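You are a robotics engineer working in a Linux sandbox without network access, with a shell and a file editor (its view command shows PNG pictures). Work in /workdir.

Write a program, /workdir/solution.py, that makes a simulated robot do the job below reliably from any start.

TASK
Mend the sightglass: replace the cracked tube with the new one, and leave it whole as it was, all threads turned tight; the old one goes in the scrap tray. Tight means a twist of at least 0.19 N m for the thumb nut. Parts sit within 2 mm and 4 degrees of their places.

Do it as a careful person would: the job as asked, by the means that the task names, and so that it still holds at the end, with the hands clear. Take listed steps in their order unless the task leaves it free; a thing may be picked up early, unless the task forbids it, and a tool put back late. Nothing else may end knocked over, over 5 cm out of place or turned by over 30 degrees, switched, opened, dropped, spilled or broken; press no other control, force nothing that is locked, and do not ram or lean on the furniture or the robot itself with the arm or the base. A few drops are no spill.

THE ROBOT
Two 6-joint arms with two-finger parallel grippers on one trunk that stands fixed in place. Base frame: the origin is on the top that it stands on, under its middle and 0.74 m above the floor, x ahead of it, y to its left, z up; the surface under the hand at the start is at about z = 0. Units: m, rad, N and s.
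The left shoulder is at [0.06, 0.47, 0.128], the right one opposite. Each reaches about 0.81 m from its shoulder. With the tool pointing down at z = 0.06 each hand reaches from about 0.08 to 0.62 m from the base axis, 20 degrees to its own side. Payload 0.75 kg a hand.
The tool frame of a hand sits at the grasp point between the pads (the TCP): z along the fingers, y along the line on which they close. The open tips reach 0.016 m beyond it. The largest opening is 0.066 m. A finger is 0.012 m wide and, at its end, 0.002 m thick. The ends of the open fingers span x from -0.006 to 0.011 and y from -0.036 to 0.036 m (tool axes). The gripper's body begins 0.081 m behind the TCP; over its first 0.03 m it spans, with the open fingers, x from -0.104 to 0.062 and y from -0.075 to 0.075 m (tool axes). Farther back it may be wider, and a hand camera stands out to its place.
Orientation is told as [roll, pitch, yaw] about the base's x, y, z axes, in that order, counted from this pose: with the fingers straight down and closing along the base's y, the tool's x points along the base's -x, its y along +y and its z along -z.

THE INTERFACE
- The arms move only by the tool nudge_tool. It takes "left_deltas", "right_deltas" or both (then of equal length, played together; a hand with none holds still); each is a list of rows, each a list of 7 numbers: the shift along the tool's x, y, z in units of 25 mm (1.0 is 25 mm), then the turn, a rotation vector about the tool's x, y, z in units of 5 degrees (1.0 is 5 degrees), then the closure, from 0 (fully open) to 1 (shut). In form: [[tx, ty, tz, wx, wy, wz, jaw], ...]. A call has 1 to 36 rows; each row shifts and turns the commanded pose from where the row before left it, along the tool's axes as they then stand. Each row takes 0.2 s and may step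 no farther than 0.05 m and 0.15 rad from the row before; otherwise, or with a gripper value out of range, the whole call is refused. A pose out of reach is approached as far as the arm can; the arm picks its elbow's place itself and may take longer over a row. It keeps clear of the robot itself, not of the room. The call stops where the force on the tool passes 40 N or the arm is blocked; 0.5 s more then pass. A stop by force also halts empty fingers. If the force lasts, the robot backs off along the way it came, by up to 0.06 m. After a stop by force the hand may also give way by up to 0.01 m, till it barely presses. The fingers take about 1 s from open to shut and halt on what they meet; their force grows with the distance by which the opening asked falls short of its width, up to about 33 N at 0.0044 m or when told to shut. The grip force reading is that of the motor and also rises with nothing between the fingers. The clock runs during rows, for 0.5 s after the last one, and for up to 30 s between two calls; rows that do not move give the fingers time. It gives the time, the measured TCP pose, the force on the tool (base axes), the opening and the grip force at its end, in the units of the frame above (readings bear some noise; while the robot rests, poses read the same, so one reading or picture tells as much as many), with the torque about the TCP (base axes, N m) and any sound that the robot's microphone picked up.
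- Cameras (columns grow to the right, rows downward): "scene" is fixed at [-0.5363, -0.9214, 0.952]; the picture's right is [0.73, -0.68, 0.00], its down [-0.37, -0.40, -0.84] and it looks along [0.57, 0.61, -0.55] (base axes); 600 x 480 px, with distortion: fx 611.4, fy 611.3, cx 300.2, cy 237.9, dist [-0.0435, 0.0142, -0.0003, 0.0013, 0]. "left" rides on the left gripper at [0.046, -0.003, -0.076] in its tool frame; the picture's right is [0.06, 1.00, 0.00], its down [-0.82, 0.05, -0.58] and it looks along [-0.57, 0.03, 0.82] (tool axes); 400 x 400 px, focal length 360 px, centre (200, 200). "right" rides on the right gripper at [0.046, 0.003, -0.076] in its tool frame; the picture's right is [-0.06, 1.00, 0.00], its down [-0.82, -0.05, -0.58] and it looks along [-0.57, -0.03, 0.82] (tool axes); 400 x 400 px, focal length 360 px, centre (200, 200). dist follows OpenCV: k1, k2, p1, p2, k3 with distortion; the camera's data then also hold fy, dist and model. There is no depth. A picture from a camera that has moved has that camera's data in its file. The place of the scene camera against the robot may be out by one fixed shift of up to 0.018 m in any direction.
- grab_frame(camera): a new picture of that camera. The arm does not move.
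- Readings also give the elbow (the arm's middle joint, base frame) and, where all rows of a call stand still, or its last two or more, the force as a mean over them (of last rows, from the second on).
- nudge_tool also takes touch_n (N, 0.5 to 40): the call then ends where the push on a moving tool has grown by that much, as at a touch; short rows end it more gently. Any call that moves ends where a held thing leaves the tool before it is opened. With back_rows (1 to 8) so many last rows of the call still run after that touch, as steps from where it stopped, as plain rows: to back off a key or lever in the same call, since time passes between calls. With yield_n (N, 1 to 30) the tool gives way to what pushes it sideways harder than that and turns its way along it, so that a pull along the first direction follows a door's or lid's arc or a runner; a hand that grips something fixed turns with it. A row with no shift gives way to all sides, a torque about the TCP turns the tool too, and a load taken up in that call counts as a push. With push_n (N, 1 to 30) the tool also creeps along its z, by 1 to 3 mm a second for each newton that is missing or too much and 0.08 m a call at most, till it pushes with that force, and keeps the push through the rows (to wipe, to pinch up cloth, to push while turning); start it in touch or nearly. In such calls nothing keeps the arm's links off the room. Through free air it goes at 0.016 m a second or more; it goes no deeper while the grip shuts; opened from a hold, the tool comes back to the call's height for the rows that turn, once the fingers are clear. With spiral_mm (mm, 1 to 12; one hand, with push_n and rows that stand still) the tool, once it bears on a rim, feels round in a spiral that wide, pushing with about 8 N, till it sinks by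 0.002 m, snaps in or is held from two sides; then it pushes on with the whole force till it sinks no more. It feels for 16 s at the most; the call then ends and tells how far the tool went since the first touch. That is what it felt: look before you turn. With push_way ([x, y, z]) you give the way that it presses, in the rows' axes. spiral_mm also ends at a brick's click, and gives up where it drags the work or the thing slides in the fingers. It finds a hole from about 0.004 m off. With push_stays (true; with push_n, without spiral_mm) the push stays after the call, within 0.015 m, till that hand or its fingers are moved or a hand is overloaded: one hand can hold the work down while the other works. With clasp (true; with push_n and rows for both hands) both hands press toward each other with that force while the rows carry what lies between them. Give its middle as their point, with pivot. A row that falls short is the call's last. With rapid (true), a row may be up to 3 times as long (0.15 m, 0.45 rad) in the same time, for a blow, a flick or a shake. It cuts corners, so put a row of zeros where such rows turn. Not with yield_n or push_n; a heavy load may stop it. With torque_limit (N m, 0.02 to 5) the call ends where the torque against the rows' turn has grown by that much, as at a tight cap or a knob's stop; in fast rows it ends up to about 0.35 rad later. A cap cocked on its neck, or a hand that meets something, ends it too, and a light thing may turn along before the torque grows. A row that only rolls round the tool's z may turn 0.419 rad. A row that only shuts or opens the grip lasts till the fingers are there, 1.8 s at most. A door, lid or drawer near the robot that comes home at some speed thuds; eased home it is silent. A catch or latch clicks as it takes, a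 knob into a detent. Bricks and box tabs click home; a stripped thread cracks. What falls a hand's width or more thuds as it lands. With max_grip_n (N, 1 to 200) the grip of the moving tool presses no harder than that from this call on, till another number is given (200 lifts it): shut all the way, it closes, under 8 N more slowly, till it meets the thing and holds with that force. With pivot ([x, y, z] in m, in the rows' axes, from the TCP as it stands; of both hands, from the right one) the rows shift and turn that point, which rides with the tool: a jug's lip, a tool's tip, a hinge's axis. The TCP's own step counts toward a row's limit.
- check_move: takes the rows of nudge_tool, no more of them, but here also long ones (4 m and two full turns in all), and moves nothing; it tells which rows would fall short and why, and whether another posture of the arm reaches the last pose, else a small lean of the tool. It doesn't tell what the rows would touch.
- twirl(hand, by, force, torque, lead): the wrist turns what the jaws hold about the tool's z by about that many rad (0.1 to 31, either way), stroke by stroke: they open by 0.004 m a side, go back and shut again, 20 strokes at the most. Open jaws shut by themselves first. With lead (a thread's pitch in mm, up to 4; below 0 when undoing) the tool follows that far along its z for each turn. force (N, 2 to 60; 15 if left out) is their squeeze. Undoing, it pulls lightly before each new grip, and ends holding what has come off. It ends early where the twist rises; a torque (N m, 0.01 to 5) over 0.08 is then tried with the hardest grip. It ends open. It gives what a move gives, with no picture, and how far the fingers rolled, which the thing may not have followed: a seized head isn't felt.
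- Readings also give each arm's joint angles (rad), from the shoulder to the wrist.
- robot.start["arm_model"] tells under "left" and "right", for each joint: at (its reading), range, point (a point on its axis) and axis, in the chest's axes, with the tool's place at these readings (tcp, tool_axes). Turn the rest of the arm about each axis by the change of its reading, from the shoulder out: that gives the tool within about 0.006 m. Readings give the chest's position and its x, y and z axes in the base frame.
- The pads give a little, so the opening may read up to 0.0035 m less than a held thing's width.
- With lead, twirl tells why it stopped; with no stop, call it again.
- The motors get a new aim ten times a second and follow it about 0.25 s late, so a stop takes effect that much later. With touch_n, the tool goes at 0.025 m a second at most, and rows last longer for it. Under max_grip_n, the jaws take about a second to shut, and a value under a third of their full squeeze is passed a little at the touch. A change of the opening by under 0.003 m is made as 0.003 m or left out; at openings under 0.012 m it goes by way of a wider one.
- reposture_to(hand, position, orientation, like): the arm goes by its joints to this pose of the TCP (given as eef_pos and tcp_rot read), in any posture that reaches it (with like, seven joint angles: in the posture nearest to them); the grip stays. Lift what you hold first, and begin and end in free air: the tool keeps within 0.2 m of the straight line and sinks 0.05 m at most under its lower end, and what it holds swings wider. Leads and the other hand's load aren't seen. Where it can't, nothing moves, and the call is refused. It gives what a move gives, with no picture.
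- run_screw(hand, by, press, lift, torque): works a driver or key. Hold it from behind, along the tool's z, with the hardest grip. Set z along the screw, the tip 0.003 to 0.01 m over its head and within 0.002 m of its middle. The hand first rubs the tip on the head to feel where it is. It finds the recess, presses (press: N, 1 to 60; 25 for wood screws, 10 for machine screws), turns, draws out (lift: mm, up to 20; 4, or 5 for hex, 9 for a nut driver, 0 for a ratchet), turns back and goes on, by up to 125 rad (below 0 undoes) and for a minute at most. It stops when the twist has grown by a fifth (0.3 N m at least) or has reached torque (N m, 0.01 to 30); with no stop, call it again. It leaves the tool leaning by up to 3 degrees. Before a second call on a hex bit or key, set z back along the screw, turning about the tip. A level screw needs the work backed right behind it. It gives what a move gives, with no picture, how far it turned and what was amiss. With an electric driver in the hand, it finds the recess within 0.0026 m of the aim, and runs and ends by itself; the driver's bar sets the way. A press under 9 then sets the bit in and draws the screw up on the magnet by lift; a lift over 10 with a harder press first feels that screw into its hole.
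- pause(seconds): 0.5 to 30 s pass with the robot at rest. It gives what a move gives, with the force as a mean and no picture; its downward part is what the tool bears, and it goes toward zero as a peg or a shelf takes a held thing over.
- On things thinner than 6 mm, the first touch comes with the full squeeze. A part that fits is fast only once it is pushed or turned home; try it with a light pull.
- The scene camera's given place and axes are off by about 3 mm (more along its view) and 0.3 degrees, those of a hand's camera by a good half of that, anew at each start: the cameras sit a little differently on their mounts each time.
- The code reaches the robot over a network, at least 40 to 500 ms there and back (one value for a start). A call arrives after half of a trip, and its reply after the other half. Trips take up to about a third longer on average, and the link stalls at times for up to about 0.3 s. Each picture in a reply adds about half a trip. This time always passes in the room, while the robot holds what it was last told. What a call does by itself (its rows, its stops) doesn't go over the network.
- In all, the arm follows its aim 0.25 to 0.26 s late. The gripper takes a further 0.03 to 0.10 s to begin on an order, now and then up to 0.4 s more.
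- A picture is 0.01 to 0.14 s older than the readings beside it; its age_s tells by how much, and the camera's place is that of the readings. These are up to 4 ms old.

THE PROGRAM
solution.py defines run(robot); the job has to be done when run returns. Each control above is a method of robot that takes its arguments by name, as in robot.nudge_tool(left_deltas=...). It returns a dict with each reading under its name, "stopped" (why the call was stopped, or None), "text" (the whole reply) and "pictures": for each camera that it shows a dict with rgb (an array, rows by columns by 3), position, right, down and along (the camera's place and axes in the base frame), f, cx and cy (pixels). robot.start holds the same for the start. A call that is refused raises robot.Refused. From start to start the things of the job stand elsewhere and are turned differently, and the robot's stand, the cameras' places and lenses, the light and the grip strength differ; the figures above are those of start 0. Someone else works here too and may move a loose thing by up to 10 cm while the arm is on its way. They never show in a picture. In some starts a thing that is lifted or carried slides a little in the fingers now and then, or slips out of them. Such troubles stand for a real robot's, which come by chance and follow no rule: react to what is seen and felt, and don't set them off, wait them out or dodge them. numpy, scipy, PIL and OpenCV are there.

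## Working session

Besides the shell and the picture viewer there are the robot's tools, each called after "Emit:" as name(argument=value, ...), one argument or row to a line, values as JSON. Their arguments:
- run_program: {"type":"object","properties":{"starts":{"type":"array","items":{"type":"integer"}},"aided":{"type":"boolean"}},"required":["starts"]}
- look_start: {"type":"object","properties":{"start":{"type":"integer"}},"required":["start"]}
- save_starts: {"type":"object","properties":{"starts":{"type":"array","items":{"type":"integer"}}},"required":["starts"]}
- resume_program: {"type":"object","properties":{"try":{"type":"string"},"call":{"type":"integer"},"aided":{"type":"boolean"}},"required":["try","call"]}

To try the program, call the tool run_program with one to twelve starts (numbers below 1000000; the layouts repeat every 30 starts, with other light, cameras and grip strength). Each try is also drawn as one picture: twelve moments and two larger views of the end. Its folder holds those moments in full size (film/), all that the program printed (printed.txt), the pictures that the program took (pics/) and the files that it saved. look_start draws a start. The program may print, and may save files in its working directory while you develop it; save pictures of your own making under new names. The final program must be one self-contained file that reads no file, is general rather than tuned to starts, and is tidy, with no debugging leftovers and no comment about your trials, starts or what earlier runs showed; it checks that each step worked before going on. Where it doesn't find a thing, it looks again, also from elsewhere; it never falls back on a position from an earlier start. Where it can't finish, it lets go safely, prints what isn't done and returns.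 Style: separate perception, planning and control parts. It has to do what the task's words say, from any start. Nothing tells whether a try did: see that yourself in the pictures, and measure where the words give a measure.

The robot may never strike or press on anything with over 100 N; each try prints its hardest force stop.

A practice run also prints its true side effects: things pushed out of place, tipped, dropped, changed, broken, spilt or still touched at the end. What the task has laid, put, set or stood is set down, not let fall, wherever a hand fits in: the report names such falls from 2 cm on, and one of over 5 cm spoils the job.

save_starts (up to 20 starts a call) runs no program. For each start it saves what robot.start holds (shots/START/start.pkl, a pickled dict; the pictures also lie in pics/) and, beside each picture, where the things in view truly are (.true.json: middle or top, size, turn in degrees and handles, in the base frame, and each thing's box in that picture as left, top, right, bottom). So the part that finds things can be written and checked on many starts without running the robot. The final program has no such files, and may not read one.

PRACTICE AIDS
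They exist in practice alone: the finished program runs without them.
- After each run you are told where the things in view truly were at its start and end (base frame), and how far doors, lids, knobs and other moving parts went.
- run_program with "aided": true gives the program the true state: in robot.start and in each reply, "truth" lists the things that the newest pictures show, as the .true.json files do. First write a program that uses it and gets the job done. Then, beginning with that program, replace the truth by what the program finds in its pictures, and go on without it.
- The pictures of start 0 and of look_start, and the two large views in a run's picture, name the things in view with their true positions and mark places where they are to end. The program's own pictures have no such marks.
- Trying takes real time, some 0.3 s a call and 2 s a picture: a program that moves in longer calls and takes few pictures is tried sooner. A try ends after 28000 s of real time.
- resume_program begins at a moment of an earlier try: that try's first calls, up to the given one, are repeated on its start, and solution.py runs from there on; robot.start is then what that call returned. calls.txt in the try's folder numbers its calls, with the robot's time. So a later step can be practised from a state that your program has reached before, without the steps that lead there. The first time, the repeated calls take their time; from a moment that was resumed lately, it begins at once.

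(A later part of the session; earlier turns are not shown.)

```bash
cd /workdir && cat src/40_planning.py src/20_parts.py
```

```text
# --------------------------------------------------------------------------------------
# Planning: room for the hands, routes, grips and places to put things
# --------------------------------------------------------------------------------------

ANY_YAW = np.arange(0, 360, 15) * DEG
CARRYING_HEIGHT = 0.095

# Grips for a part on its side: the hand's turn from the part's heading, and its lean.
STRAIGHT = [(0, 0), (np.pi, 0)]
LEANING = [(0, 35 * DEG), (np.pi, -55 * DEG)]


class Unfinished(Exception):
    """A step that could not be done."""


class Unreachable(Unfinished):
    """A pose that the hand cannot get to."""


class Bench:
    """What stands where."""

    def __init__(self, hands):
        self.things = [Body(MAST, np.eye(4))]
        self.things += [Body(ARM_BASE, upright(*hand.chain.points[0, :2])) for hand in hands]
        self.bare_within = None
        self.snags = []

    def without(self, *things):
        return [thing for thing in self.things if thing not in things]

    def distances(self, points, *ignored):
        return np.min([thing.shape.distance(apply(inverse(thing.T), points))
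                       for thing in self.without(*ignored)], axis=0)

    def clearance(self, points, *ignored):
        return self.distances(points, *ignored).min()

    def snags_near(self, T):
        """How often a hand has met something on its way down to about this pose."""
        steps = (gap(snag, T) for snag in self.snags)
        return sum(np.linalg.norm(step[:3]) < 0.01 and np.linalg.norm(step[3:]) < 40 * DEG
                   for step in steps)

    def rule_out(self, spot):
        """Put nothing at this spot any more."""
        self.bare_within[np.linalg.norm(TABLE[:, :2] - spot[:2, 3], axis=1) < 0.035] = 0

    def free_places(self, part, centre, reach, step):
        """Places round centre where a part could stand without being in another thing."""
        places = grid(centre * (1, 1, 0), reach, step)
        return places[self.distances(places + (0, 0, 2 * MM), part) > 0.008]


def routes(bench, hand, goal, lift):
    """Ways to goal, by lift higher than what is in the way asks for: direct, then detours."""
    hull = hand.hull()

    def room(T):
        return bench.clearance(apply(T, hull), hand.load)

    def lowest(T, margin):
        z = CARRYING_HEIGHT + T[2, 3] - apply(T, hull)[:, 2].min()
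        while z < 0.33 and room(at_height(T, z)) < margin:
            z += 0.006
        return z

    for margin, radius in product((0.014, 0.004), (np.inf, 0.3, 0.24, 0.18)):
        stations = [hand.T]
        for corner in (hand.drawn_in(hand.T, radius), hand.drawn_in(goal, radius), goal):
            corner = at_height(corner, hand.T[2, 3])
            if np.abs(gap(stations[-1], corner)).max() > 1e-4:
                stations += hand.stations(stations[-1], corner, 0.022, 0.13)
        needs = ndimage.maximum_filter1d([lowest(T, margin) for T in stations], 3)
        needs[0], needs[-1] = max(needs[0], hand.T[2, 3]), max(needs[-1], goal[2, 3])
        rising, falling = np.maximum.accumulate(needs), np.maximum.accumulate(needs[::-1])[::-1]
        apart = np.abs(np.subtract.outer(*[np.arange(len(needs))] * 2))
        heights = (np.minimum(rising, falling) - 0.015 * apart).max(1) + lift
        way = [at_height(T, z) for T, z in zip(stations, heights)]
        if min(map(room, way)) > min(0.01, room(way[0]), room(way[-1])) - 2 * MM:
            yield way + [goal]


def possible(bench, hand, T, hull, ignored, rise, room=0.0, spare=0.2):
    """Whether the hand has that much room at T, and can be lifted from there by rise.

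    The arms keep off their outer sides, where no camera has looked.
    """
    outward, points = hand.bearing(T) * np.sign(hand.chain.points[0, 1]), apply(T, hull)
    return (outward < 45 * DEG and abs(hand.roll_at(T)) < 2.7
            and min(0.73 - np.abs(points[:, 1]).max(), bench.clearance(points, *ignored)) > room
            and hand.reaches(raised(T, rise), spare))


def best_pose(bench, hand, poses, hull, ignored=(), rise=0.0, liked=None, work=np.eye(4)):
    """The pose with enough room, in line with the work, and near the liked or present heading."""
    def merit(T):
        if liked is None:
            turning = 0.002 * abs(hand.roll_at(T) - hand.roll_at(hand.T))
        else:
            turning = 0.01 * abs(wrapped(heading(T) - liked))
        return (min(bench.clearance(apply(T, hull), *ignored), 0.025)
                - turning - 0.1 * tilt(inverse(work) @ T) - 0.04 * bench.snags_near(T))

    poses = sorted(poses, key=merit, reverse=True)
    for margin, spare in ((0.02, 0.2), (0.005, 0.06)):
        for T in poses:
            if (possible(bench, hand, T, hull, ignored, rise, spare=spare)
                    and hand.keeps_clear(T, margin)):
                return T
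    raise Unreachable(f"the {hand.side} hand has no room to get there")


def table_grips(part):
    """The poses for gripping a part on the table: straight down, or leaning for more reach."""
    if part.toppled:
        return part.side_grips(part.T, STRAIGHT if part.shape is OLD_TUBE else LEANING + STRAIGHT)
    yaws = heading(part.T) + THIRDS if part.shape is FLANGE else ANY_YAW
    leans = np.array([0, -15, -30, 20, 35]) * DEG
    return [part.grip_pose(yaw, lean=lean) for lean in leans for yaw in yaws]


def placings(bench, hand, spot):
    """The poses for standing the load at a spot; what is held crosswise is laid there instead.

    Unless it is the cracked tube, it is laid so that a leaning hand can take it and stand it up.
    """
    part = hand.load
    if tilt(part.hold) < 65 * DEG:
        return [part.held_pose(yaw, spot) for yaw in ANY_YAW]
    rests = [spot @ upright(0, 0, 0, yaw) @ ON_ITS_SIDE[part.shape] for yaw in ANY_YAW]
    hull = swept_hull(part.opening)
    return [rest @ inverse(part.hold) for rest in rests if part.shape is OLD_TUBE
            or any(possible(bench, hand, T, hull, [part], CARRYING_HEIGHT, 0.01)
                   for T in part.side_grips(rest, LEANING))]


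def quarter_turn(T, yaw):
    """The poses that take a corner of the fingertips through a quarter turn about a place."""
    return [pointing_down(T[:3, 3], yaw) @ pose(axes=rot((0, lean, 0))) @ pose((-0.009, 0, -0.015))
            for lean in np.linspace(-55, 35, 7) * DEG]


def turning_yaw(bench, hand, part, spot, room):
    """A heading at which the hand has that much room to stand a seal on its edge, or None.

    Headed straight away from its base, the wrist would have to pass its stretched pose.
    """
    hull = swept_hull(JAW_TRAVEL)
    for yaw in hand.bearing(spot) + ANY_YAW[2:-1]:
        poses = (quarter_turn(at_height(spot, 0.0055), yaw)[:1]
                 + quarter_turn(at_height(spot, 0.025), yaw)[3::3])
        if (all(possible(bench, hand, T, hull, [part], 0.06, room, 0.1 + 5 * room) for T in poses)
                and all(hand.keeps_clear(T, 0.015 + room) for T in poses)):
            return yaw
    return None


def turning_spot(bench, hand, part):
    """A bare place close to a seal, with room to stand it on its edge and tip it over."""
    places = TABLE[(bench.bare_within > 0.04) & (bench.distances(TABLE, part) > 0.045)]
    spots = [pose(place) for place in places if 0.21 < hand.radius(pose(place)) < 0.5]
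    spots.sort(key=lambda spot: np.linalg.norm(gap(spot, part.T)[:3]))
    for room, spot in [*product([0.018], spots[::3]), *product([0.007], spots)]:
        if turning_yaw(bench, hand, part, spot, room) is not None:
            return spot
    raise Unfinished(f"there is no room to turn the {part.name} over")


def vantage(bench, hand, place, height):
    """A pose from which the hand's camera has a free view of a place on the table."""
    place = place * (1, 1, 0)
    poses = [pointing_down(place + (0, 0, height) - 0.35 * height * direction(yaw), yaw)
             for yaw in ANY_YAW[::2]]
    screens = [(thing.shape, inverse(thing.T)) for thing in bench.things
               if thing.shape.distance(apply(inverse(thing.T), [place])) > 0.01]
    poses = [T for T in poses if not any(
        shape.hides(apply(back, [place]), (back @ T @ hand.calibration.mount)[:3, 3])
        for shape, back in screens)]
    return best_pose(bench, hand, poses, hand.hull())


def parking_spot(bench, giver, taker, part, near):
    """A bare place close to near, where one hand can put the part down and one can take it."""
    hull, fingers = part.shape.hull(), hand_hull(JAW_TRAVEL)
    places = TABLE[bench.bare_within > np.hypot(*hull[:, :2].T).max() + 0.012]
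    places = sorted(places, key=lambda place: np.linalg.norm(place[:2] - near[:2]))

    def has_room(hand, spot, leans, room):
        grips = (part.grip_pose(yaw, spot, lean) for lean in leans for yaw in ANY_YAW[::2])
        return sum(possible(bench, hand, T, fingers, [part], CARRYING_HEIGHT + 0.015, room / 2)
                   for T in grips) > 60 * room

    for room, nearest, farthest, leans in ((0.05, 0.22, 0.52, [0]), (0.03, 0.21, 0.53, [0]),
                                           (0.015, 0.18, 0.54, [0]),
                                           (0.015, 0.18, 0.6, [-15 * DEG, -30 * DEG])):
        for spot in map(pose, places):
            if (nearest < giver.radius(spot) < 0.54 and nearest < taker.radius(spot) < farthest
                    and bench.clearance(apply(spot, hull), part) > room
                    and has_room(giver, spot, [0], room) and has_room(taker, spot, leans, room)):
                return spot
    raise Unfinished(f"there is no free place for the {part.name}")


# --------------------------------------------------------------------------------------
# The parts. Each has its origin in the middle of its foot.
# --------------------------------------------------------------------------------------

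THIRDS = np.arange(3) * 120 * DEG
ROD_PLACES = [0.044 * direction(angle) for angle in THIRDS]
NUT_SEAT, THREAD_START, ROD_TOP, PITCH = 0.146, 0.152, 0.160, 0.001
TRAY_FLOOR = 0.004


def polygon(corners, contrast=0):
    return Shape(lines=[(corners[k - 1], corners[k], contrast) for k in range(len(corners))])


def box(half_x, half_y, top):
    corners = [(x * half_x, y * half_y, top) for x, y in ((1, 1), (-1, 1), (-1, -1), (1, -1))]
    block = np.r_[np.eye(3), -np.eye(3)[:2]], np.array([half_x, half_y, top, half_x, half_y])
    return polygon(corners) + Shape(blocks=[block])


def nut_shape():
    knob, stem, foot, neck, top = 0.0125, 0.0075, 0.009, 0.0225, 0.036
    return Shape([(0, 0, 0, 0.012, neck, top), (0, 0, 0, stem, 0, neck), (0, 0, 0, foot, 0, 0.003)],
                 [(0, 0, 0.012, top, 1), (0, 0, knob, neck, 1), (0, 0, foot, 0.002, 0)],
                 [(0, 0, knob, 0.024, 0.035, 1), (0, 0, stem, 0.004, neck, 0)])


def flange_shape():
    bore, lip, rim = 0.0173, 0.0252, 0.0539
    return Shape([(0, 0, bore, rim, 0.005, 0.011), (0, 0, bore, 0.0193, 0.011, 0.030),
                  (0, 0, bore, lip, 0.030, 0.0337)],
                 [(0, 0, rim, 0.011, 0), (0, 0, rim, 0.005, 0), (0, 0, lip, 0.0337, 0),
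                  (0, 0, bore, 0.0337, 1)]
                 + [(x, y, 0.0034, 0.011, 0) for x, y, _ in ROD_PLACES])


def stand_shape():
    rim, rod, shelf = 0.0539, 0.0029, 0.0594
    rods = Shape([(x, y, 0, rod, shelf, ROD_TOP) for x, y, _ in ROD_PLACES],
                 [(x, y, rod, ROD_TOP - 0.0003, 0) for x, y, _ in ROD_PLACES],
                 [(x, y, rod, shelf, ROD_TOP, 0) for x, y, _ in ROD_PLACES])
    return rods + box(0.0601, 0.0697, 0.006) + Shape(
        [(0, 0, 0, rim, 0.0535, shelf), (0, 0, 0, 0.02, 0, 0.0535)], [(0, 0, rim, shelf, 0)])


def seal_shapes():
    """A seal with its lip up, and one with its lip down."""
    hole, skirt, outer, lip, top = 0.0179, 0.0225, 0.025, 0.003, 0.011
    wall = Shape([(0, 0, skirt, outer, 0, top)], [(0, 0, outer, top, 0), (0, 0, outer, 0, 0)])
    lip_up, lip_down = (
        Shape([(0, 0, hole, outer, z, z + lip)], [(0, 0, hole, z + lip, 0), (0, 0, hole, z, 0)])
        for z in (top - lip, 0))
    return wall + lip_up, wall + lip_down + Shape(circles=[(0, 0, skirt, top, 0)])


def tube_shape(clear):
    inner, outer, top = 0.0183, 0.0219, 0.0755
    rings = [(0, 0, outer, z, BLUE_LINE) for z in (0.0147, 0.038, 0.0623)]
    mouth = [(0, 0, inner, top, 0)]
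    return Shape([(0, 0, inner, outer, 0, top)],
                 [(0, 0, outer, top, 0), (0, 0, outer, 0, 0)] + (rings if clear else mouth),
                 [(0, 0, outer, 0, top, 0)], opaque=not clear)


def leaflet_shape():
    half, front, ridge, top = 0.21, -0.096, 0.055, 0.265
    face = np.array([0, -top, ridge - front]) / np.hypot(top, ridge - front)
    normals = np.array([face, (1, 0, 0), (-1, 0, 0), (0, 1, 0), (0, 0, 1)])
    corners = [(-half, front, 0.004), (half, front, 0.004), (half, ridge, top), (-half, ridge, top)]
    offsets = np.array([face @ corners[0], half, half, -front, top])
    return polygon(corners) + Shape(blocks=[(normals, offsets)])


NUT, FLANGE, STAND = nut_shape(), flange_shape(), stand_shape()
NEW_TUBE, OLD_TUBE = tube_shape(True), tube_shape(False)
UPPER_SEAL, UPTURNED_SEAL = seal_shapes()
LOWER_SEAL = Shape([(0, 0, 0.0225, 0.025, 0, 0.011)])
TRAY, LEAFLET = box(0.0746, 0.0597, 0.036), leaflet_shape()
MAST = Shape([(0, 0, 0, 0.047, 0, 0.05), (0, 0, 0, 0.033, 0, 0.11)]
             + [(0.023 - z / 3, 0, 0, 0.025, z, z + 0.05) for z in np.arange(0.11, 0.5, 0.05)])
BELL = Shape([(0, 0, 0, 0.032, 0, 0.032)])
ARM_BASE = Shape([(0, 0, 0, 0.10, 0, 0.02), (0, 0, 0, 0.062, 0, 0.18)])

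# How a part lies that has toppled: its top toward x, and the place to grip it over the origin.
ON_ITS_SIDE = {shape: pose((0, 0, z), rot((0, angle * DEG, 0))) @ pose((0, 0, -grip))
               for shape, z, angle, grip in ((NUT, 0.0135, 81, 0.029), (NEW_TUBE, 0.022, 90, 0.038),
                                             (OLD_TUBE, 0.022, 90, 0.038))}

# The outline of one finger as its camera sees it, in tool axes, from its gripping face.
FINGER = np.array([[17.3, 23.8, -30.0], [8.2, 3.1, 16.5], [8.2, 0.0, 16.5],
                   [-1.5, 0.0, 16.5], [-21.7, 5.7, -40.0]]) * MM
FINGER_TIP = 0.0165
PADS = np.array([0, 0, FINGER_TIP / 2])
JAW_TRAVEL = 0.066


def finger_outlines(opening):
    return [FINGER * (1, side, 1) + (0, side * opening / 2, 0) for side in (-1, 1)]


def fingers_shape(opening):
    return Shape(lines=[(outline[k], outline[k + 1], 0)
                        for outline in finger_outlines(opening) for k in (0, 2, 3)])


def hand_hull(opening):
    """Points on the fingers and under the gripper's body, in tool axes."""
    tip = np.linspace((8, 3, 16), (-2, 3, 16), 5)
    root = np.linspace((25, 45, -81), (-36, 45, -81), 5)
    finger = np.linspace(tip, root, 12).reshape(-1, 3) * MM + (0, opening / 2, 0)
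    return np.concatenate([finger, finger * (1, -1, 1),
                           grid((-0.021, 0, -0.081), (0.083, 0.075), 0.015),
                           grid((-0.025, 0, -0.115), (0.105, 0.075), 0.03)])


def swept_hull(opening):
    """Points on the hand and in the space that it comes through, with a margin round its body."""
    body = [grid((-0.021, 0, -z), (0.091, 0.084), 0.014) for z in np.arange(0.081, 0.2, 0.014)]
    return np.concatenate([hand_hull(opening), hand_hull(opening) - (0, 0, 0.09), *body])


class Part(Body):
    """A thing that the hands handle, with the way it is gripped.

    The TCP stands height above its foot and offset from its axis, in tool axes. The jaws
    come down with the given opening and read between the two widths when they hold it.
    """

    GRIPS = {NUT: (0.039, (0, 0, 0), 0.036, (0.0215, 0.0275)),
             FLANGE: (0.036, (0, 0, 0), 0.066, (0.0453, 0.0513)),
             NEW_TUBE: (0.075, (0, 0, 0), 0.058, (0.0397, 0.0457)),
             OLD_TUBE: (0.075, (0, 0, 0), 0.056, (0.0397, 0.0457)),
             UPPER_SEAL: (0.023, (-0.0033, 0.0215, 0), 0.022, (0.004, 0.01))}

    def __init__(self, name, shape, T):
        super().__init__(shape, T)
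        self.name = name
        self.height, self.offset, self.opening = self.GRIPS[shape][:3]
        self.hold, self.upturned = None, False

    @property
    def widths(self):
        """An upturned seal offers the fingers only its thin skirt."""
        return (0.0006, 0.01) if self.upturned else self.GRIPS[self.shape][3]

    def fills(self, opening):
        return self.widths[0] < opening < self.widths[1]

    @property
    def toppled(self):
        return tilt(self.T) > 45 * DEG

    def settle_at(self, T):
        """Take on the pose T, or one that looks the same and is turned less from the last."""
        if tilt(T) < 45 * DEG:
            alike = [T @ upright(0, 0, 0, turn) for turn in THIRDS]
        else:
            side = ON_ITS_SIDE[self.shape]
            turns = [0] if self.shape is NUT else [0, np.pi]
            alike = [T @ inverse(side) @ upright(0, 0, 0, turn) @ side for turn in turns]
        self.T = min(alike, key=lambda T: np.linalg.norm(gap(self.T, T)[3:]))

    def same_turn(self, T):
        """The heading of the hand for holding the part at T just as it last held it."""
        return heading(T @ inverse(self.hold))

    def grip_pose(self, yaw, T=None, lean=0.0):
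        """The tool's pose for gripping the part where it is, or where it would be at T."""
        middle = apply(self.T if T is None else T, (0, 0, self.height))
        leaning = pose(PADS, rot((0, lean, 0))) @ pose(-PADS)
        return pointing_down(middle, yaw) @ leaning @ pose(self.offset)

    def side_grips(self, T, grips):
        """The tool's poses for gripping the part on its side at T, for each turn and lean."""
        side = ON_ITS_SIDE[self.shape]
        middle = apply(T, (0, 0, -side[0, 3] / side[0, 2]))
        return [pointing_down(middle, heading(T) + turn) @ pose(axes=rot((0, lean, 0)))
                @ pose(-PADS) for turn, lean in grips]

    def held_pose(self, yaw, T):
        """The tool's pose, turned to yaw, that holds the part upright at T."""
        tool = inverse(self.hold)
        return upright(*T[:3, 3], yaw - heading(tool)) @ tool


class Glass:
    """The sight glass and the parts that sit in it."""

    SEATS = {OLD_TUBE: 0.061, NEW_TUBE: 0.061, UPPER_SEAL: 0.129, FLANGE: 0.136}

    def __init__(self, stand, tube=OLD_TUBE):
        self.stand = Body(STAND, stand)
        self.lower_seal = Body(LOWER_SEAL, raised(stand, 0.058))
        self.tube = Part("cracked tube", tube, raised(stand, self.SEATS[tube]))
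        self.upper_seal = Part("upper seal", UPPER_SEAL, raised(stand, self.SEATS[UPPER_SEAL]))
        self.flange = Part("top flange", FLANGE, raised(stand, self.SEATS[FLANGE]))
        self.nuts = [Part("thumb nut", NUT, stand @ pose(place + (0, 0, NUT_SEAT)))
                     for place in ROD_PLACES]
        self.rod_yaws = heading(stand) + THIRDS
        self.seated = [self.tube, self.upper_seal, self.flange, *self.nuts]

    def seat(self, part):
        """Where a part belongs; for a nut, where it meets the thread of its rod."""
        if part.shape is NUT:
            return self.stand.T @ pose(ROD_PLACES[self.nuts.index(part)] + (0, 0, THREAD_START))
        if part.shape is UPPER_SEAL:
            return pose(apply(self.tube.T, (0, 0, self.SEATS[UPPER_SEAL] - self.SEATS[NEW_TUBE])))
        return self.home(part)

    def home(self, part):
        """Where a part is to end."""
        if part.shape is NUT:
            return at_height(self.seat(part), NUT_SEAT)
        return raised(self.stand.T, self.SEATS[part.shape])

    def bodies(self):
        return [self.stand, self.lower_seal, *self.seated]

    def remove(self, part):
        self.seated.remove(part)

    def add(self, part):
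        self.seated.append(part)
```

```bash
cd /workdir && cat src/35_finding.py src/30_perception.py
```

```text
# --------------------------------------------------------------------------------------
# Perception: searching pictures for things
# --------------------------------------------------------------------------------------

TABLE_CELLS = (61, 101)
TABLE = grid((0.15, 0.1, 0), (0.3, 0.5), 0.01)
SURE = 0.5
AMBER, RED, BLUE = (18, 48), (-20, 15), (200, 240)


def outline_scores(view, edges, bodies, places):
    """How well the edges agree with the bodies, when these are shifted to each place."""
    scores = np.zeros(len(places))
    tile = 0.3 * np.linalg.norm(places - view.T[:3, 3], axis=1).min()
    tiles = np.floor((places[:, :2] - places[:, :2].min(0)) / tile) @ (1, 1000)
    for key in np.unique(tiles):
        members = np.flatnonzero(tiles == key)
        middle = places[members].mean(0)
        if view.local(middle)[2] < 0.03:
            continue
        moved = [Body(body.shape, pose(middle) @ body.T) for body in bodies]
        outlines = [Outline(view, body, moved, spacing=7.0, clipped=False) for body in moved]
        points = np.concatenate([apply(o.body.T, o.own) for o in outlines])
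        layers = np.concatenate([edges.layers(o.normals, o.contrast) for o in outlines])
        rows, columns = view.index(points + (places[members] - middle)[:, None])
        scores[members] = (edges.maps[layers, rows, columns] * view.clear[rows, columns]).mean(1)
    return scores


def search(views, build, places, turns=(np.eye(3),), count=3, blur=1.5, apart=0.015):
    """The best few poses, from places and turns, for the bodies that build makes of a pose."""
    if not len(places):
        return []
    maps = [EdgeMap(view, blur) for view in views]
    scores = np.array([sum(outline_scores(view, edges, build(pose(axes=turn)), places)
                           for view, edges in zip(views, maps)) for turn in turns])
    best, found = scores.max(0), []
    for _ in range(count):
        k = best.argmax()
        found.append((best[k], pose(places[k], turns[scores[:, k].argmax()])))
        best[np.linalg.norm(places - places[k], axis=1) < apart] = -np.inf
    return found


def surest(bodies, least=SURE):
    """The body that the pictures support best, or None if none is supported well enough."""
    return max((body for body in bodies if body.support > least),
               key=lambda body: body.support, default=None)


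def yaws(first, last, step):
    return [rot((0, 0, yaw * DEG)) for yaw in np.arange(first, last, step)]


def coloured_places(view, hues, z, count=3, width=0.0):
    """Where the largest patches of a strong colour, and of some width, lie at height z."""
    hsv = cv2.cvtColor(cv2.GaussianBlur(view.rgb, (0, 0), 0.8), cv2.COLOR_RGB2HSV).astype(float)
    mask = ((2 * hsv[..., 0] - hues[0]) % 360 < hues[1] - hues[0]) & (hsv[..., 1] > 110)
    labels, _ = ndimage.label(ndimage.binary_closing(mask & (hsv[..., 2] > 35), iterations=2))
    sizes, places = np.bincount(labels.ravel(), minlength=2)[1:], []
    for k in np.argsort(-sizes)[:10]:
        if sizes[k] >= 8:
            place = view.on_plane(np.array(ndimage.center_of_mass(labels == k + 1))[::-1], z)
            across = np.sqrt(sizes[k]) * view.local(place)[2] / view.focal[0]
            if np.hypot(*place[:2]) < 0.8 and across > width:
                places.append(place * (1, 1, 0))
    return places[:count]


def bare_table(views, things, centre):
    """For each place of TABLE, how far round it some view shows nothing but plain table."""
    bare = np.zeros(len(TABLE), bool)
    for view in views:
        seen, at = in_sight(view, TABLE + (0, 0, MM), things), view.index(TABLE)
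        sample = seen & (np.linalg.norm(TABLE - centre, axis=1) < 0.3)
        if sample.sum() > 50:
            colour = cv2.GaussianBlur(view.tone, (0, 0), 1.0)[at]
            ratio = colour / np.median(colour[sample], axis=0)
            edge = np.sqrt((view.gx ** 2 + view.gy ** 2).mean(2))[at]
            plain = (abs(ratio.mean(1) - 1) < 0.15) & (np.ptp(ratio, axis=1) < 0.05) & (edge < 3)
            bare |= seen & plain
    bare = ndimage.median_filter(bare.reshape(TABLE_CELLS[::-1]), 3)
    return 0.01 * ndimage.distance_transform_edt(np.pad(bare, 1))[1:-1, 1:-1].ravel()


def in_sight(view, points, screens):
    seen = view.shows(points)
    for screen in screens:
        back = inverse(screen.T)
        seen &= ~screen.shape.hides(apply(back, points), apply(back, view.T[:3, 3]))
    return seen


def find_on_table(views, shape, places, screens, toppled=False):
    """Bodies of this shape that may stand, or lie toppled, at one of the places."""
    def build(T):
        return [Body(shape, T @ rest)]

    rest, turns = (ON_ITS_SIDE[shape], yaws(0, 360, 10)) if toppled else (np.eye(4), [np.eye(3)])
    middles = places + apply(rest, shape.hull()).mean(0)
    places = places[np.any([in_sight(view, middles, screens) for view in views], axis=0)]
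    found = []
    for _, T in search(views, build, places, turns, blur=1.2, apart=0.02):
        body = build(T)[0]
        body.spread = spread((3 * MM, 3 * MM, MM), (0.2 * DEG, 0.2 * DEG, 5 * DEG * toppled))
        fit(views, [body], 5.0 if toppled else 3.0, screens=screens)
        if shape is FLANGE:
            turns = [body.T[:3, :3] @ turn for turn in yaws(-60, 60, 2)]
            body.T = search(views, build, body.T[None, :3, 3], turns, count=1, blur=1.0)[0][1]
            body.spread[5] = 3 * DEG
            fit(views, [body], 2.0, screens=screens)
        whole = min(len(Outline(view, body, clipped=False).own) for view in views)
        if body.points > 0.55 * whole:
            found.append(body)
    return found


def find_on_glass(views, part, glass, rise):
    """A body where the part has fallen onto the glass, up to rise above its home; or None."""
    floor = glass.home(part)[2, 3]
    level = grid(at_height(glass.stand.T, floor)[:3, 3], 0.05, 2 * MM)
    places = np.concatenate([level + (0, 0, z) for z in np.linspace(0, rise, 4)])
    for twin in glass.seated:
        if twin.shape is part.shape:
            places = places[np.linalg.norm(places[:, :2] - twin.T[:2, 3], axis=1) > 0.022]
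    found = []
    for _, T in search(views, lambda T: [Body(part.shape, T)], places, [glass.stand.T[:3, :3]]):
        found.append(Body(part.shape, T, spread(3 * MM, (8 * DEG, 8 * DEG, 3 * DEG))))
        fit(views, found[-1:], 8.0, screens=glass.bodies())
    return surest([body for body in found if -4 * MM < body.T[2, 3] - floor < rise + 4 * MM], 0.55)


def glass_guesses(view):
    """Poses at which a view may show the sight glass, told by its amber tube."""
    places = [grid(place, 0.05, 0.004) for place in coloured_places(view, AMBER, 0.1)]
    places = np.concatenate([np.zeros((0, 3)), *places])
    return [T for _, T in search([view], lambda T: Glass(T).bodies(), places, yaws(0, 360, 5), 2)]


def find_large(views, shape, places, turns, screens, blur):
    """The surest body of this shape at one of the places and turns, or None."""
    found = []
    for _, T in search(views, lambda T: [Body(shape, T)], places, turns, 5, blur, apart=0.04):
        body = Body(shape, T, spread((0.01, 0.01, MM), (0, 0, 3 * DEG)))
        fit(views, [body], 8.0, screens=screens)
        found.append(Body(shape, upright(*body.T[:2, 3], 0, heading(body.T))))
        found[-1].support = body.support * min(1, body.points / 40)
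    return surest(found, 0.45)


def find_leaflet(views, screens):
    places = grid((0.45, 0.2, 0), (0.2, 0.4), 0.008)
    return find_large(views, LEAFLET, places, yaws(-150, -29, 3), screens, 3.0)


def find_tray(views, screens):
    places = [grid(place, 0.08, 0.004) for view in views
              for place in coloured_places(view, RED, 0.02, 1)]
    places = np.concatenate([np.zeros((0, 3)), *places])
    for screen in screens:
        if not isinstance(screen, Part):
            places = places[screen.shape.distance(apply(inverse(screen.T), places)) > 0.045]
    return find_large(views, TRAY, places, yaws(0, 180, 4), screens, 2.0)


def holds_amber(view, tray):
    """Whether the amber of the cracked tube shows within the tray."""
    return any(np.all(np.abs(apply(inverse(tray.T), place)[:2]) < (0.06, 0.045))
               for place in coloured_places(view, AMBER, 0.035, width=0.025))


def find_bell(views, screens):
    """The blue bell, which is no part of the job but is about the size of a seal; or None."""
    for view in views:
        for place in coloured_places(view, BLUE, 0.018, width=0.035):
            if in_sight(view, place[None] + (0, 0, 0.018), screens):
                return Body(BELL, pose(place))
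    return None


def find_hold(view, part):
    """How a part sits in the fingers, between which it may have slid."""
    def build(T):
        return [Body(part.shape, T @ pose(-PADS) @ part.hold)]

    places = grid(0, (0.006, 0.012), MM)[:, [0, 2, 1]] + PADS + (0, 0, 0.004)
    turns = [rot((0, angle * DEG, 0)) for angle in range(-4, 5, 2)]
    guesses = [build(T)[0] for _, T in search([view], build, places, turns, blur=2.0, apart=0.003)]
    unmoved = Body(part.shape, part.hold)
    for body in (unmoved, *guesses):
        slack = 1 if body is unmoved else 3
        body.spread = spread((slack * MM, MM, 0.8 * slack * MM),
                             (0.4 * DEG, 0.4 * slack * DEG, 3 * DEG * (part.shape is FLANGE)))
        fit([view], [body], 5.0)
    best = max(guesses, key=lambda body: body.support)
    return best.T if best.support > unmoved.support + 0.04 else unmoved.T


def seal_clings(view, tube):
    """Whether a dark ring stands out on either side of the tube's foot."""
    eye = apply(inverse(tube.T), view.T[:3, 3])
    for side in (-1, 1):
        arc = direction(np.arctan2(eye[1], eye[0]) + side * np.arange(76, 94, 2) * DEG)
        ring = min(view.shade(apply(tube.T, r * arc + (0, 0, z)))
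                   for r in (0.0235, 0.025) for z in (0.007, 0.001, -0.005))
        if ring < 0.5 * view.shade(apply(tube.T, 0.033 * arc)):
            return True
    return False


def seat_is_empty(view, seal, tube):
    """Whether light metal shows, past the lifted tube, where the black lower seal belongs."""
    eye = apply(inverse(seal.T), view.T[:3, 3])
    front = np.arctan2(eye[1], eye[0])
    arc, flanks = (direction(front + np.array(angles) * DEG)
                   for angles in (range(-44, 45, 4), (-100, -90, -80, 80, 90, 100)))
    rings = [apply(seal.T, r * arc + (0, 0, 0.003)) for r in (0.0205, 0.022, 0.0235)]
    rings = [ring[in_sight(view, ring, [tube])] for ring in rings]
    darkest = min((view.shade(ring) for ring in rings if len(ring) > 2), default=0)
    return darkest > 0.33 * view.shade(apply(seal.T, 0.042 * flanks))


# --------------------------------------------------------------------------------------
# Perception: fitting shapes to the edges in pictures
# --------------------------------------------------------------------------------------

def camera_pose(picture):
    axes = np.array([picture["right"], picture["down"], picture["along"]]).T
    return pose(picture["position"], orthonormal(axes))


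class View:
    """A picture with its camera's pose. With a spread, a fit may correct that pose."""

    def __init__(self, picture, T=None, spread=None):
        self.rgb = np.asarray(picture["rgb"])
        self.T = camera_pose(picture) if T is None else T
        self.spread = spread
        self.information = None
        self.focal = np.array([picture["f"], picture.get("fy", picture["f"])])
        self.centre = np.array([picture["cx"], picture["cy"]]) - 0.5
        if "dist" in picture:
            K = np.eye(3)
            K[:2, :2], K[:2, 2] = np.diag(self.focal), self.centre
            self.rgb = cv2.undistort(self.rgb, K, np.asarray(picture["dist"], float))
        self.tone = cv2.GaussianBlur(16 * np.sqrt(self.rgb.astype(np.float32) + 4), (0, 0), 0.8)
        self.gx = cv2.Sobel(self.tone, cv2.CV_32F, 1, 0, scale=1 / 8)
        self.gy = cv2.Sobel(self.tone, cv2.CV_32F, 0, 1, scale=1 / 8)
        blueness = self.tone @ np.float32([-0.4, -0.6, 1.0])
        self.blue = blueness - cv2.GaussianBlur(blueness, (0, 0), 3.0)
        self.clear = np.zeros(self.rgb.shape[:2], np.uint8)
        self.clear[3:-3, 3:-3] = 1

    def local(self, points):
        return (np.asarray(points) - self.T[:3, 3]) @ self.T[:3, :3]

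    def project(self, points):
        X = self.local(points)
        return X[..., :2] / np.maximum(X[..., 2:], 1e-3) * self.focal + self.centre

    def rays(self, pixels):
        flat = (np.asarray(pixels) - self.centre) / self.focal
        return np.concatenate([flat, np.ones_like(flat[..., :1])], -1) @ self.T[:3, :3].T

    def on_plane(self, pixels, z):
        ray = self.rays(pixels)
        return self.T[:3, 3] + ray * (z - self.T[2, 3]) / np.minimum(ray[..., 2:], -1e-3)

    def index(self, points):
        """Row and column of each point; what is out of the picture falls on its border."""
        X = self.local(points)
        pixels = X[..., :2] / np.maximum(X[..., 2:], 1e-3) * self.focal + self.centre + 0.5
        pixels = np.clip(pixels * (X[..., 2:] > 0.02), 0, np.array(self.clear.shape[::-1]) - 1)
        return pixels[..., 1].astype(int), pixels[..., 0].astype(int)

    def shows(self, points):
        """Which points fall on the part of the picture that the fingers leave free."""
        return self.clear[self.index(points)] > 0

    def shade(self, points):
        return np.median(self.rgb[self.index(points)].mean(-1))

    def mask_fingers(self, tool, opening):
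        height = self.clear.shape[0]
        covered = np.zeros_like(self.clear)
        for side, outline in zip((-1, 1), finger_outlines(opening)):
            u = self.project(apply(tool, outline))
            outer, lower = u[0] + 3 * (u[0] - u[1]), u[4] + 2 * (u[4] - u[3])
            corner = (outer[0] + side * height, 3 * height)
            cv2.fillPoly(covered, [np.round([outer, *u, lower, corner]).astype(np.int32)], 1)
        self.clear[cv2.dilate(covered, np.ones((7, 7), np.uint8)) > 0] = 0

    def mask(self, body):
        outline = cv2.convexHull(self.project(apply(body.T, body.shape.hull())).astype(np.int32))
        cv2.fillConvexPoly(self.clear, outline, 0)
        cv2.polylines(self.clear, [outline], True, 0, 7)

    def edge_candidates(self, pixels, normals, contrast, reach):
        """Offsets and strengths of the edges that cross each normal within reach pixels."""
        t = np.arange(-reach, reach + 0.01, 0.5)
        tangents = np.c_[-normals[:, 1], normals[:, 0]]
        across = along = blue = 0
        for k in (-1.5, 0, 1.5):
            at = pixels[:, None] + normals[:, None] * t[:, None] + k * tangents[:, None]
            at = at.astype(np.float32)
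            gx, gy, line = (cv2.remap(g, at[..., 0], at[..., 1], cv2.INTER_LINEAR) / 3
                            for g in (self.gx, self.gy, self.blue))
            blue = blue + line
            across = across + gx * normals[:, None, :1] + gy * normals[:, None, 1:]
            along = along + gx * tangents[:, None, :1] + gy * tangents[:, None, 1:]
        strength = np.sqrt((across ** 2).mean(2))
        fitting = np.sqrt((along ** 2).mean(2)) < 0.5 * strength + 0.3
        fitting &= across.mean(2) * contrast[:, None] >= 0
        printed = contrast == BLUE_LINE
        strength[printed], fitting[printed] = blue[printed], True
        a, b, c = strength[:, :-2], strength[:, 1:-1], strength[:, 2:]
        peak = (b > a) & (b >= c) & (b > 0.5) & fitting[:, 1:-1]
        offset = t[1:-1] + 0.25 * (a - c) / np.minimum(a - 2 * b + c, -1e-6)
        return np.where(peak, offset, 0), np.where(peak, b ** 2 / (b ** 2 + 4), 0)


class Outline:
    """The edge points of one body that a view should show."""

    def __init__(self, view, body, others=(), spacing=5.0, clipped=True):
        eye = view.T[:3, 3]
        distance = np.linalg.norm(body.T[:3, 3] - eye)
        step = np.clip(spacing * distance / view.focal[0], 0.8 * MM, 8 * MM)
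        own, tangents, outward, contrast = body.shape.edges(apply(inverse(body.T), eye), step)
        points = apply(body.T, own)
        keep = view.shows(points) | (not clipped)
        for other in {body, *others}:
            back = inverse(other.T)
            keep &= ~other.shape.hides(apply(back, points), apply(back, eye))
        self.view, self.body = view, body
        self.own, self.contrast, points = own[keep], contrast[keep], points[keep]
        self.pixels = view.project(points)
        t, o = (view.project(points + 1e-4 * v[keep] @ body.T[:3, :3].T) - self.pixels
                for v in (tangents, outward))
        normals = np.c_[t[:, 1], -t[:, 0]] / (np.linalg.norm(t, axis=1)[:, None] + 1e-12)
        self.normals = normals * np.where((normals * o).sum(1) < 0, -1, 1)[:, None]
        self.offsets = self.strengths = None

    def search(self, reach):
        self.offsets, self.strengths = self.view.edge_candidates(
            self.pixels, self.normals, self.contrast, reach)

    def match(self, sigma):
        """Each point's distance to its edge, the trust in that, and its pixels per metre."""
        view, points = self.view, apply(self.body.T, self.own)
        moved = ((view.project(points) - self.pixels) * self.normals).sum(1)
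        miss = self.offsets - moved[:, None]
        weight = self.strengths * np.exp(-0.5 * (miss / sigma) ** 2)
        if sigma < 2.5:
            weight = weight * (weight == weight.max(1, keepdims=True))
        total = weight.sum(1)
        X, n = view.local(points), self.normals * view.focal
        depth = np.maximum(X[:, 2:], 1e-3)
        slope = np.c_[n, -(n * X[:, :2] / depth).sum(1)] / depth @ view.T[:3, :3].T
        return (weight * miss).sum(1) / (total + 1e-9), total / (total + 0.15), slope, points


def fit(views, bodies, blur=4.0, anchors=None, screens=()):
    """Move all views and bodies that have a spread until the edges agree.

    blur is how many pixels the first guess may be off by; anchors are the poses that the
    spreads refer to, where these differ from the first guess; screens only hide edges.
    """
    free = [item for item in [*views, *bodies] if item.spread is not None]
    anchors = {**{item: item.T for item in free}, **(anchors or {})}
    columns = {item: slice(6 * k, 6 * k + 6) for k, item in enumerate(free)}
    prior = np.concatenate([np.zeros(0)] + [item.spread ** -2.0 for item in free])
    stages = [s for s in (12.0, 8.0, 5.0, 3.0, 2.0, 1.4) if s <= blur] + [1.0, 1.0]
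    for sigma in stages:
        outlines = [Outline(view, body, [*bodies, *screens]) for view in views for body in bodies]
        outlines = [outline for outline in outlines if len(outline.own)]
        for outline in outlines:
            outline.search(int(3 * sigma) + 2)
        for _ in range(4):
            H, g = np.zeros((len(prior), len(prior))), np.zeros(len(prior))
            trusts = {body: [np.zeros(0)] for body in bodies}
            for outline in outlines:
                miss, trust, slope, points = outline.match(sigma)
                trusts[outline.body].append(trust)
                J = np.zeros((len(miss), len(prior)))
                for item, sign in ((outline.view, -1), (outline.body, 1)):
                    if item in columns:
                        lever = np.cross(points - item.T[:3, 3], slope)
                        J[:, columns[item]] = sign * np.c_[slope, lever]
                weight = trust / (4 * sigma ** 2)
                H += J.T @ (J * weight[:, None])
                g += J.T @ (weight * miss)
            if not free:
                break
            strayed = np.concatenate([gap(anchors[item], item.T) for item in free])
            step = np.linalg.solve(H + np.diag(prior), g - prior * strayed)
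            for item in free:
                item.T = displaced(item.T, step[columns[item]])
                item.information = H[columns[item], columns[item]]
    for body in bodies:
        trust = np.concatenate(trusts[body])
        body.points, body.support = len(trust), trust.sum() / max(len(trust), 1)


def support(bodies):
    return sum(b.support * b.points for b in bodies) / max(1, sum(b.points for b in bodies))


class EdgeMap:
    """Edge strength of a view by direction, blurred, for scoring many guesses quickly."""

    BINS = 24

    def __init__(self, view, blur=1.5):
        power = (view.gx ** 2 + view.gy ** 2).mean(2)
        angle = np.arctan2(view.gy.mean(2), view.gx.mean(2))

        def soften(power, share=1.0):
            m = (power / (power + 9) * share * view.clear).astype(np.float32)
            m = cv2.GaussianBlur(cv2.dilate(m, None), (0, 0), blur)
            return m - cv2.GaussianBlur(m, (0, 0), 8 * blur)

        maps = [soften(power, np.maximum(0, np.cos(angle - TURN * k / self.BINS)) ** 8)
                for k in range(self.BINS)]
        either = np.maximum(maps, np.roll(maps, self.BINS // 2, 0))
        self.maps = np.concatenate([maps, either, [soften(view.blue.clip(0) ** 2)]])

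    def layers(self, normals, contrast, roll=0.0):
        angle = np.arctan2(normals[:, 1], normals[:, 0]) + roll + np.pi * (contrast < 0)
        layer = np.round(angle / TURN * self.BINS).astype(int) % self.BINS
        return np.where(contrast == BLUE_LINE, 2 * self.BINS, layer + self.BINS * (contrast == 0))

    def best_shift(self, pixels, layers, reach):
        """The shift of all pixels, up to reach, that puts most of them on their edges."""
        height, width = self.maps.shape[1:]
        total = np.zeros((2 * reach + 1, 2 * reach + 1), np.float32)
        for (x, y), layer in zip(np.round(pixels).astype(int) - reach, layers):
            x0, y0 = max(x, 0), max(y, 0)
            x1, y1 = min(x + 2 * reach + 1, width), min(y + 2 * reach + 1, height)
            if x1 > x0 and y1 > y0:
                total[y0 - y:y1 - y, x0 - x:x1 - x] += self.maps[layer, y0:y1, x0:x1]
        row, column = np.unravel_index(total.argmax(), total.shape)
        return total[row, column] / max(len(pixels), 1), np.array([column, row]) - reach


def align_roughly(view, bodies, item, reach, scales=(1.0,), rolls=(0.0,)):
    """Slide the bodies' outline over the picture and move item, a view or body, to match."""
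    shown = bodies if item is view else [item]
    outlines = [Outline(view, body, bodies, spacing=8.0) for body in shown]
    pixels, normals, contrast = (np.concatenate([getattr(o, name) for o in outlines])
                                 for name in ("pixels", "normals", "contrast"))
    if len(pixels) < 10:
        return
    edges, middle, found = EdgeMap(view), pixels.mean(0), []
    for scale in scales:
        for roll in rolls:
            warped = (pixels - middle) @ (scale * rot((0, 0, roll))[:2, :2]).T + middle
            score, shift = edges.best_shift(warped, edges.layers(normals, contrast, roll), reach)
            found.append((score, warped + shift))
    target = max(found, key=lambda f: f[0])[1]
    anchor = item.T

    def misses(step):
        item.T = displaced(anchor, step * item.spread)
        seen = np.concatenate([view.project(apply(o.body.T, o.own)) for o in outlines])
        return np.r_[(seen - target).ravel() / np.sqrt(len(target)), step]

    misses(least_squares(misses, np.zeros(6))[0])


def least_squares(misses, x, rounds=5):
    """Gauss-Newton on parameters of about unit size; gives the solution and its covariance."""
    for _ in range(rounds):
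        r = misses(x)
        J = np.array([misses(x + 1e-3 * e) - r for e in np.eye(len(x))]).T / 1e-3
        covariance = np.linalg.inv(J.T @ J)
        x = x - covariance @ J.T @ r
    return x, covariance
```

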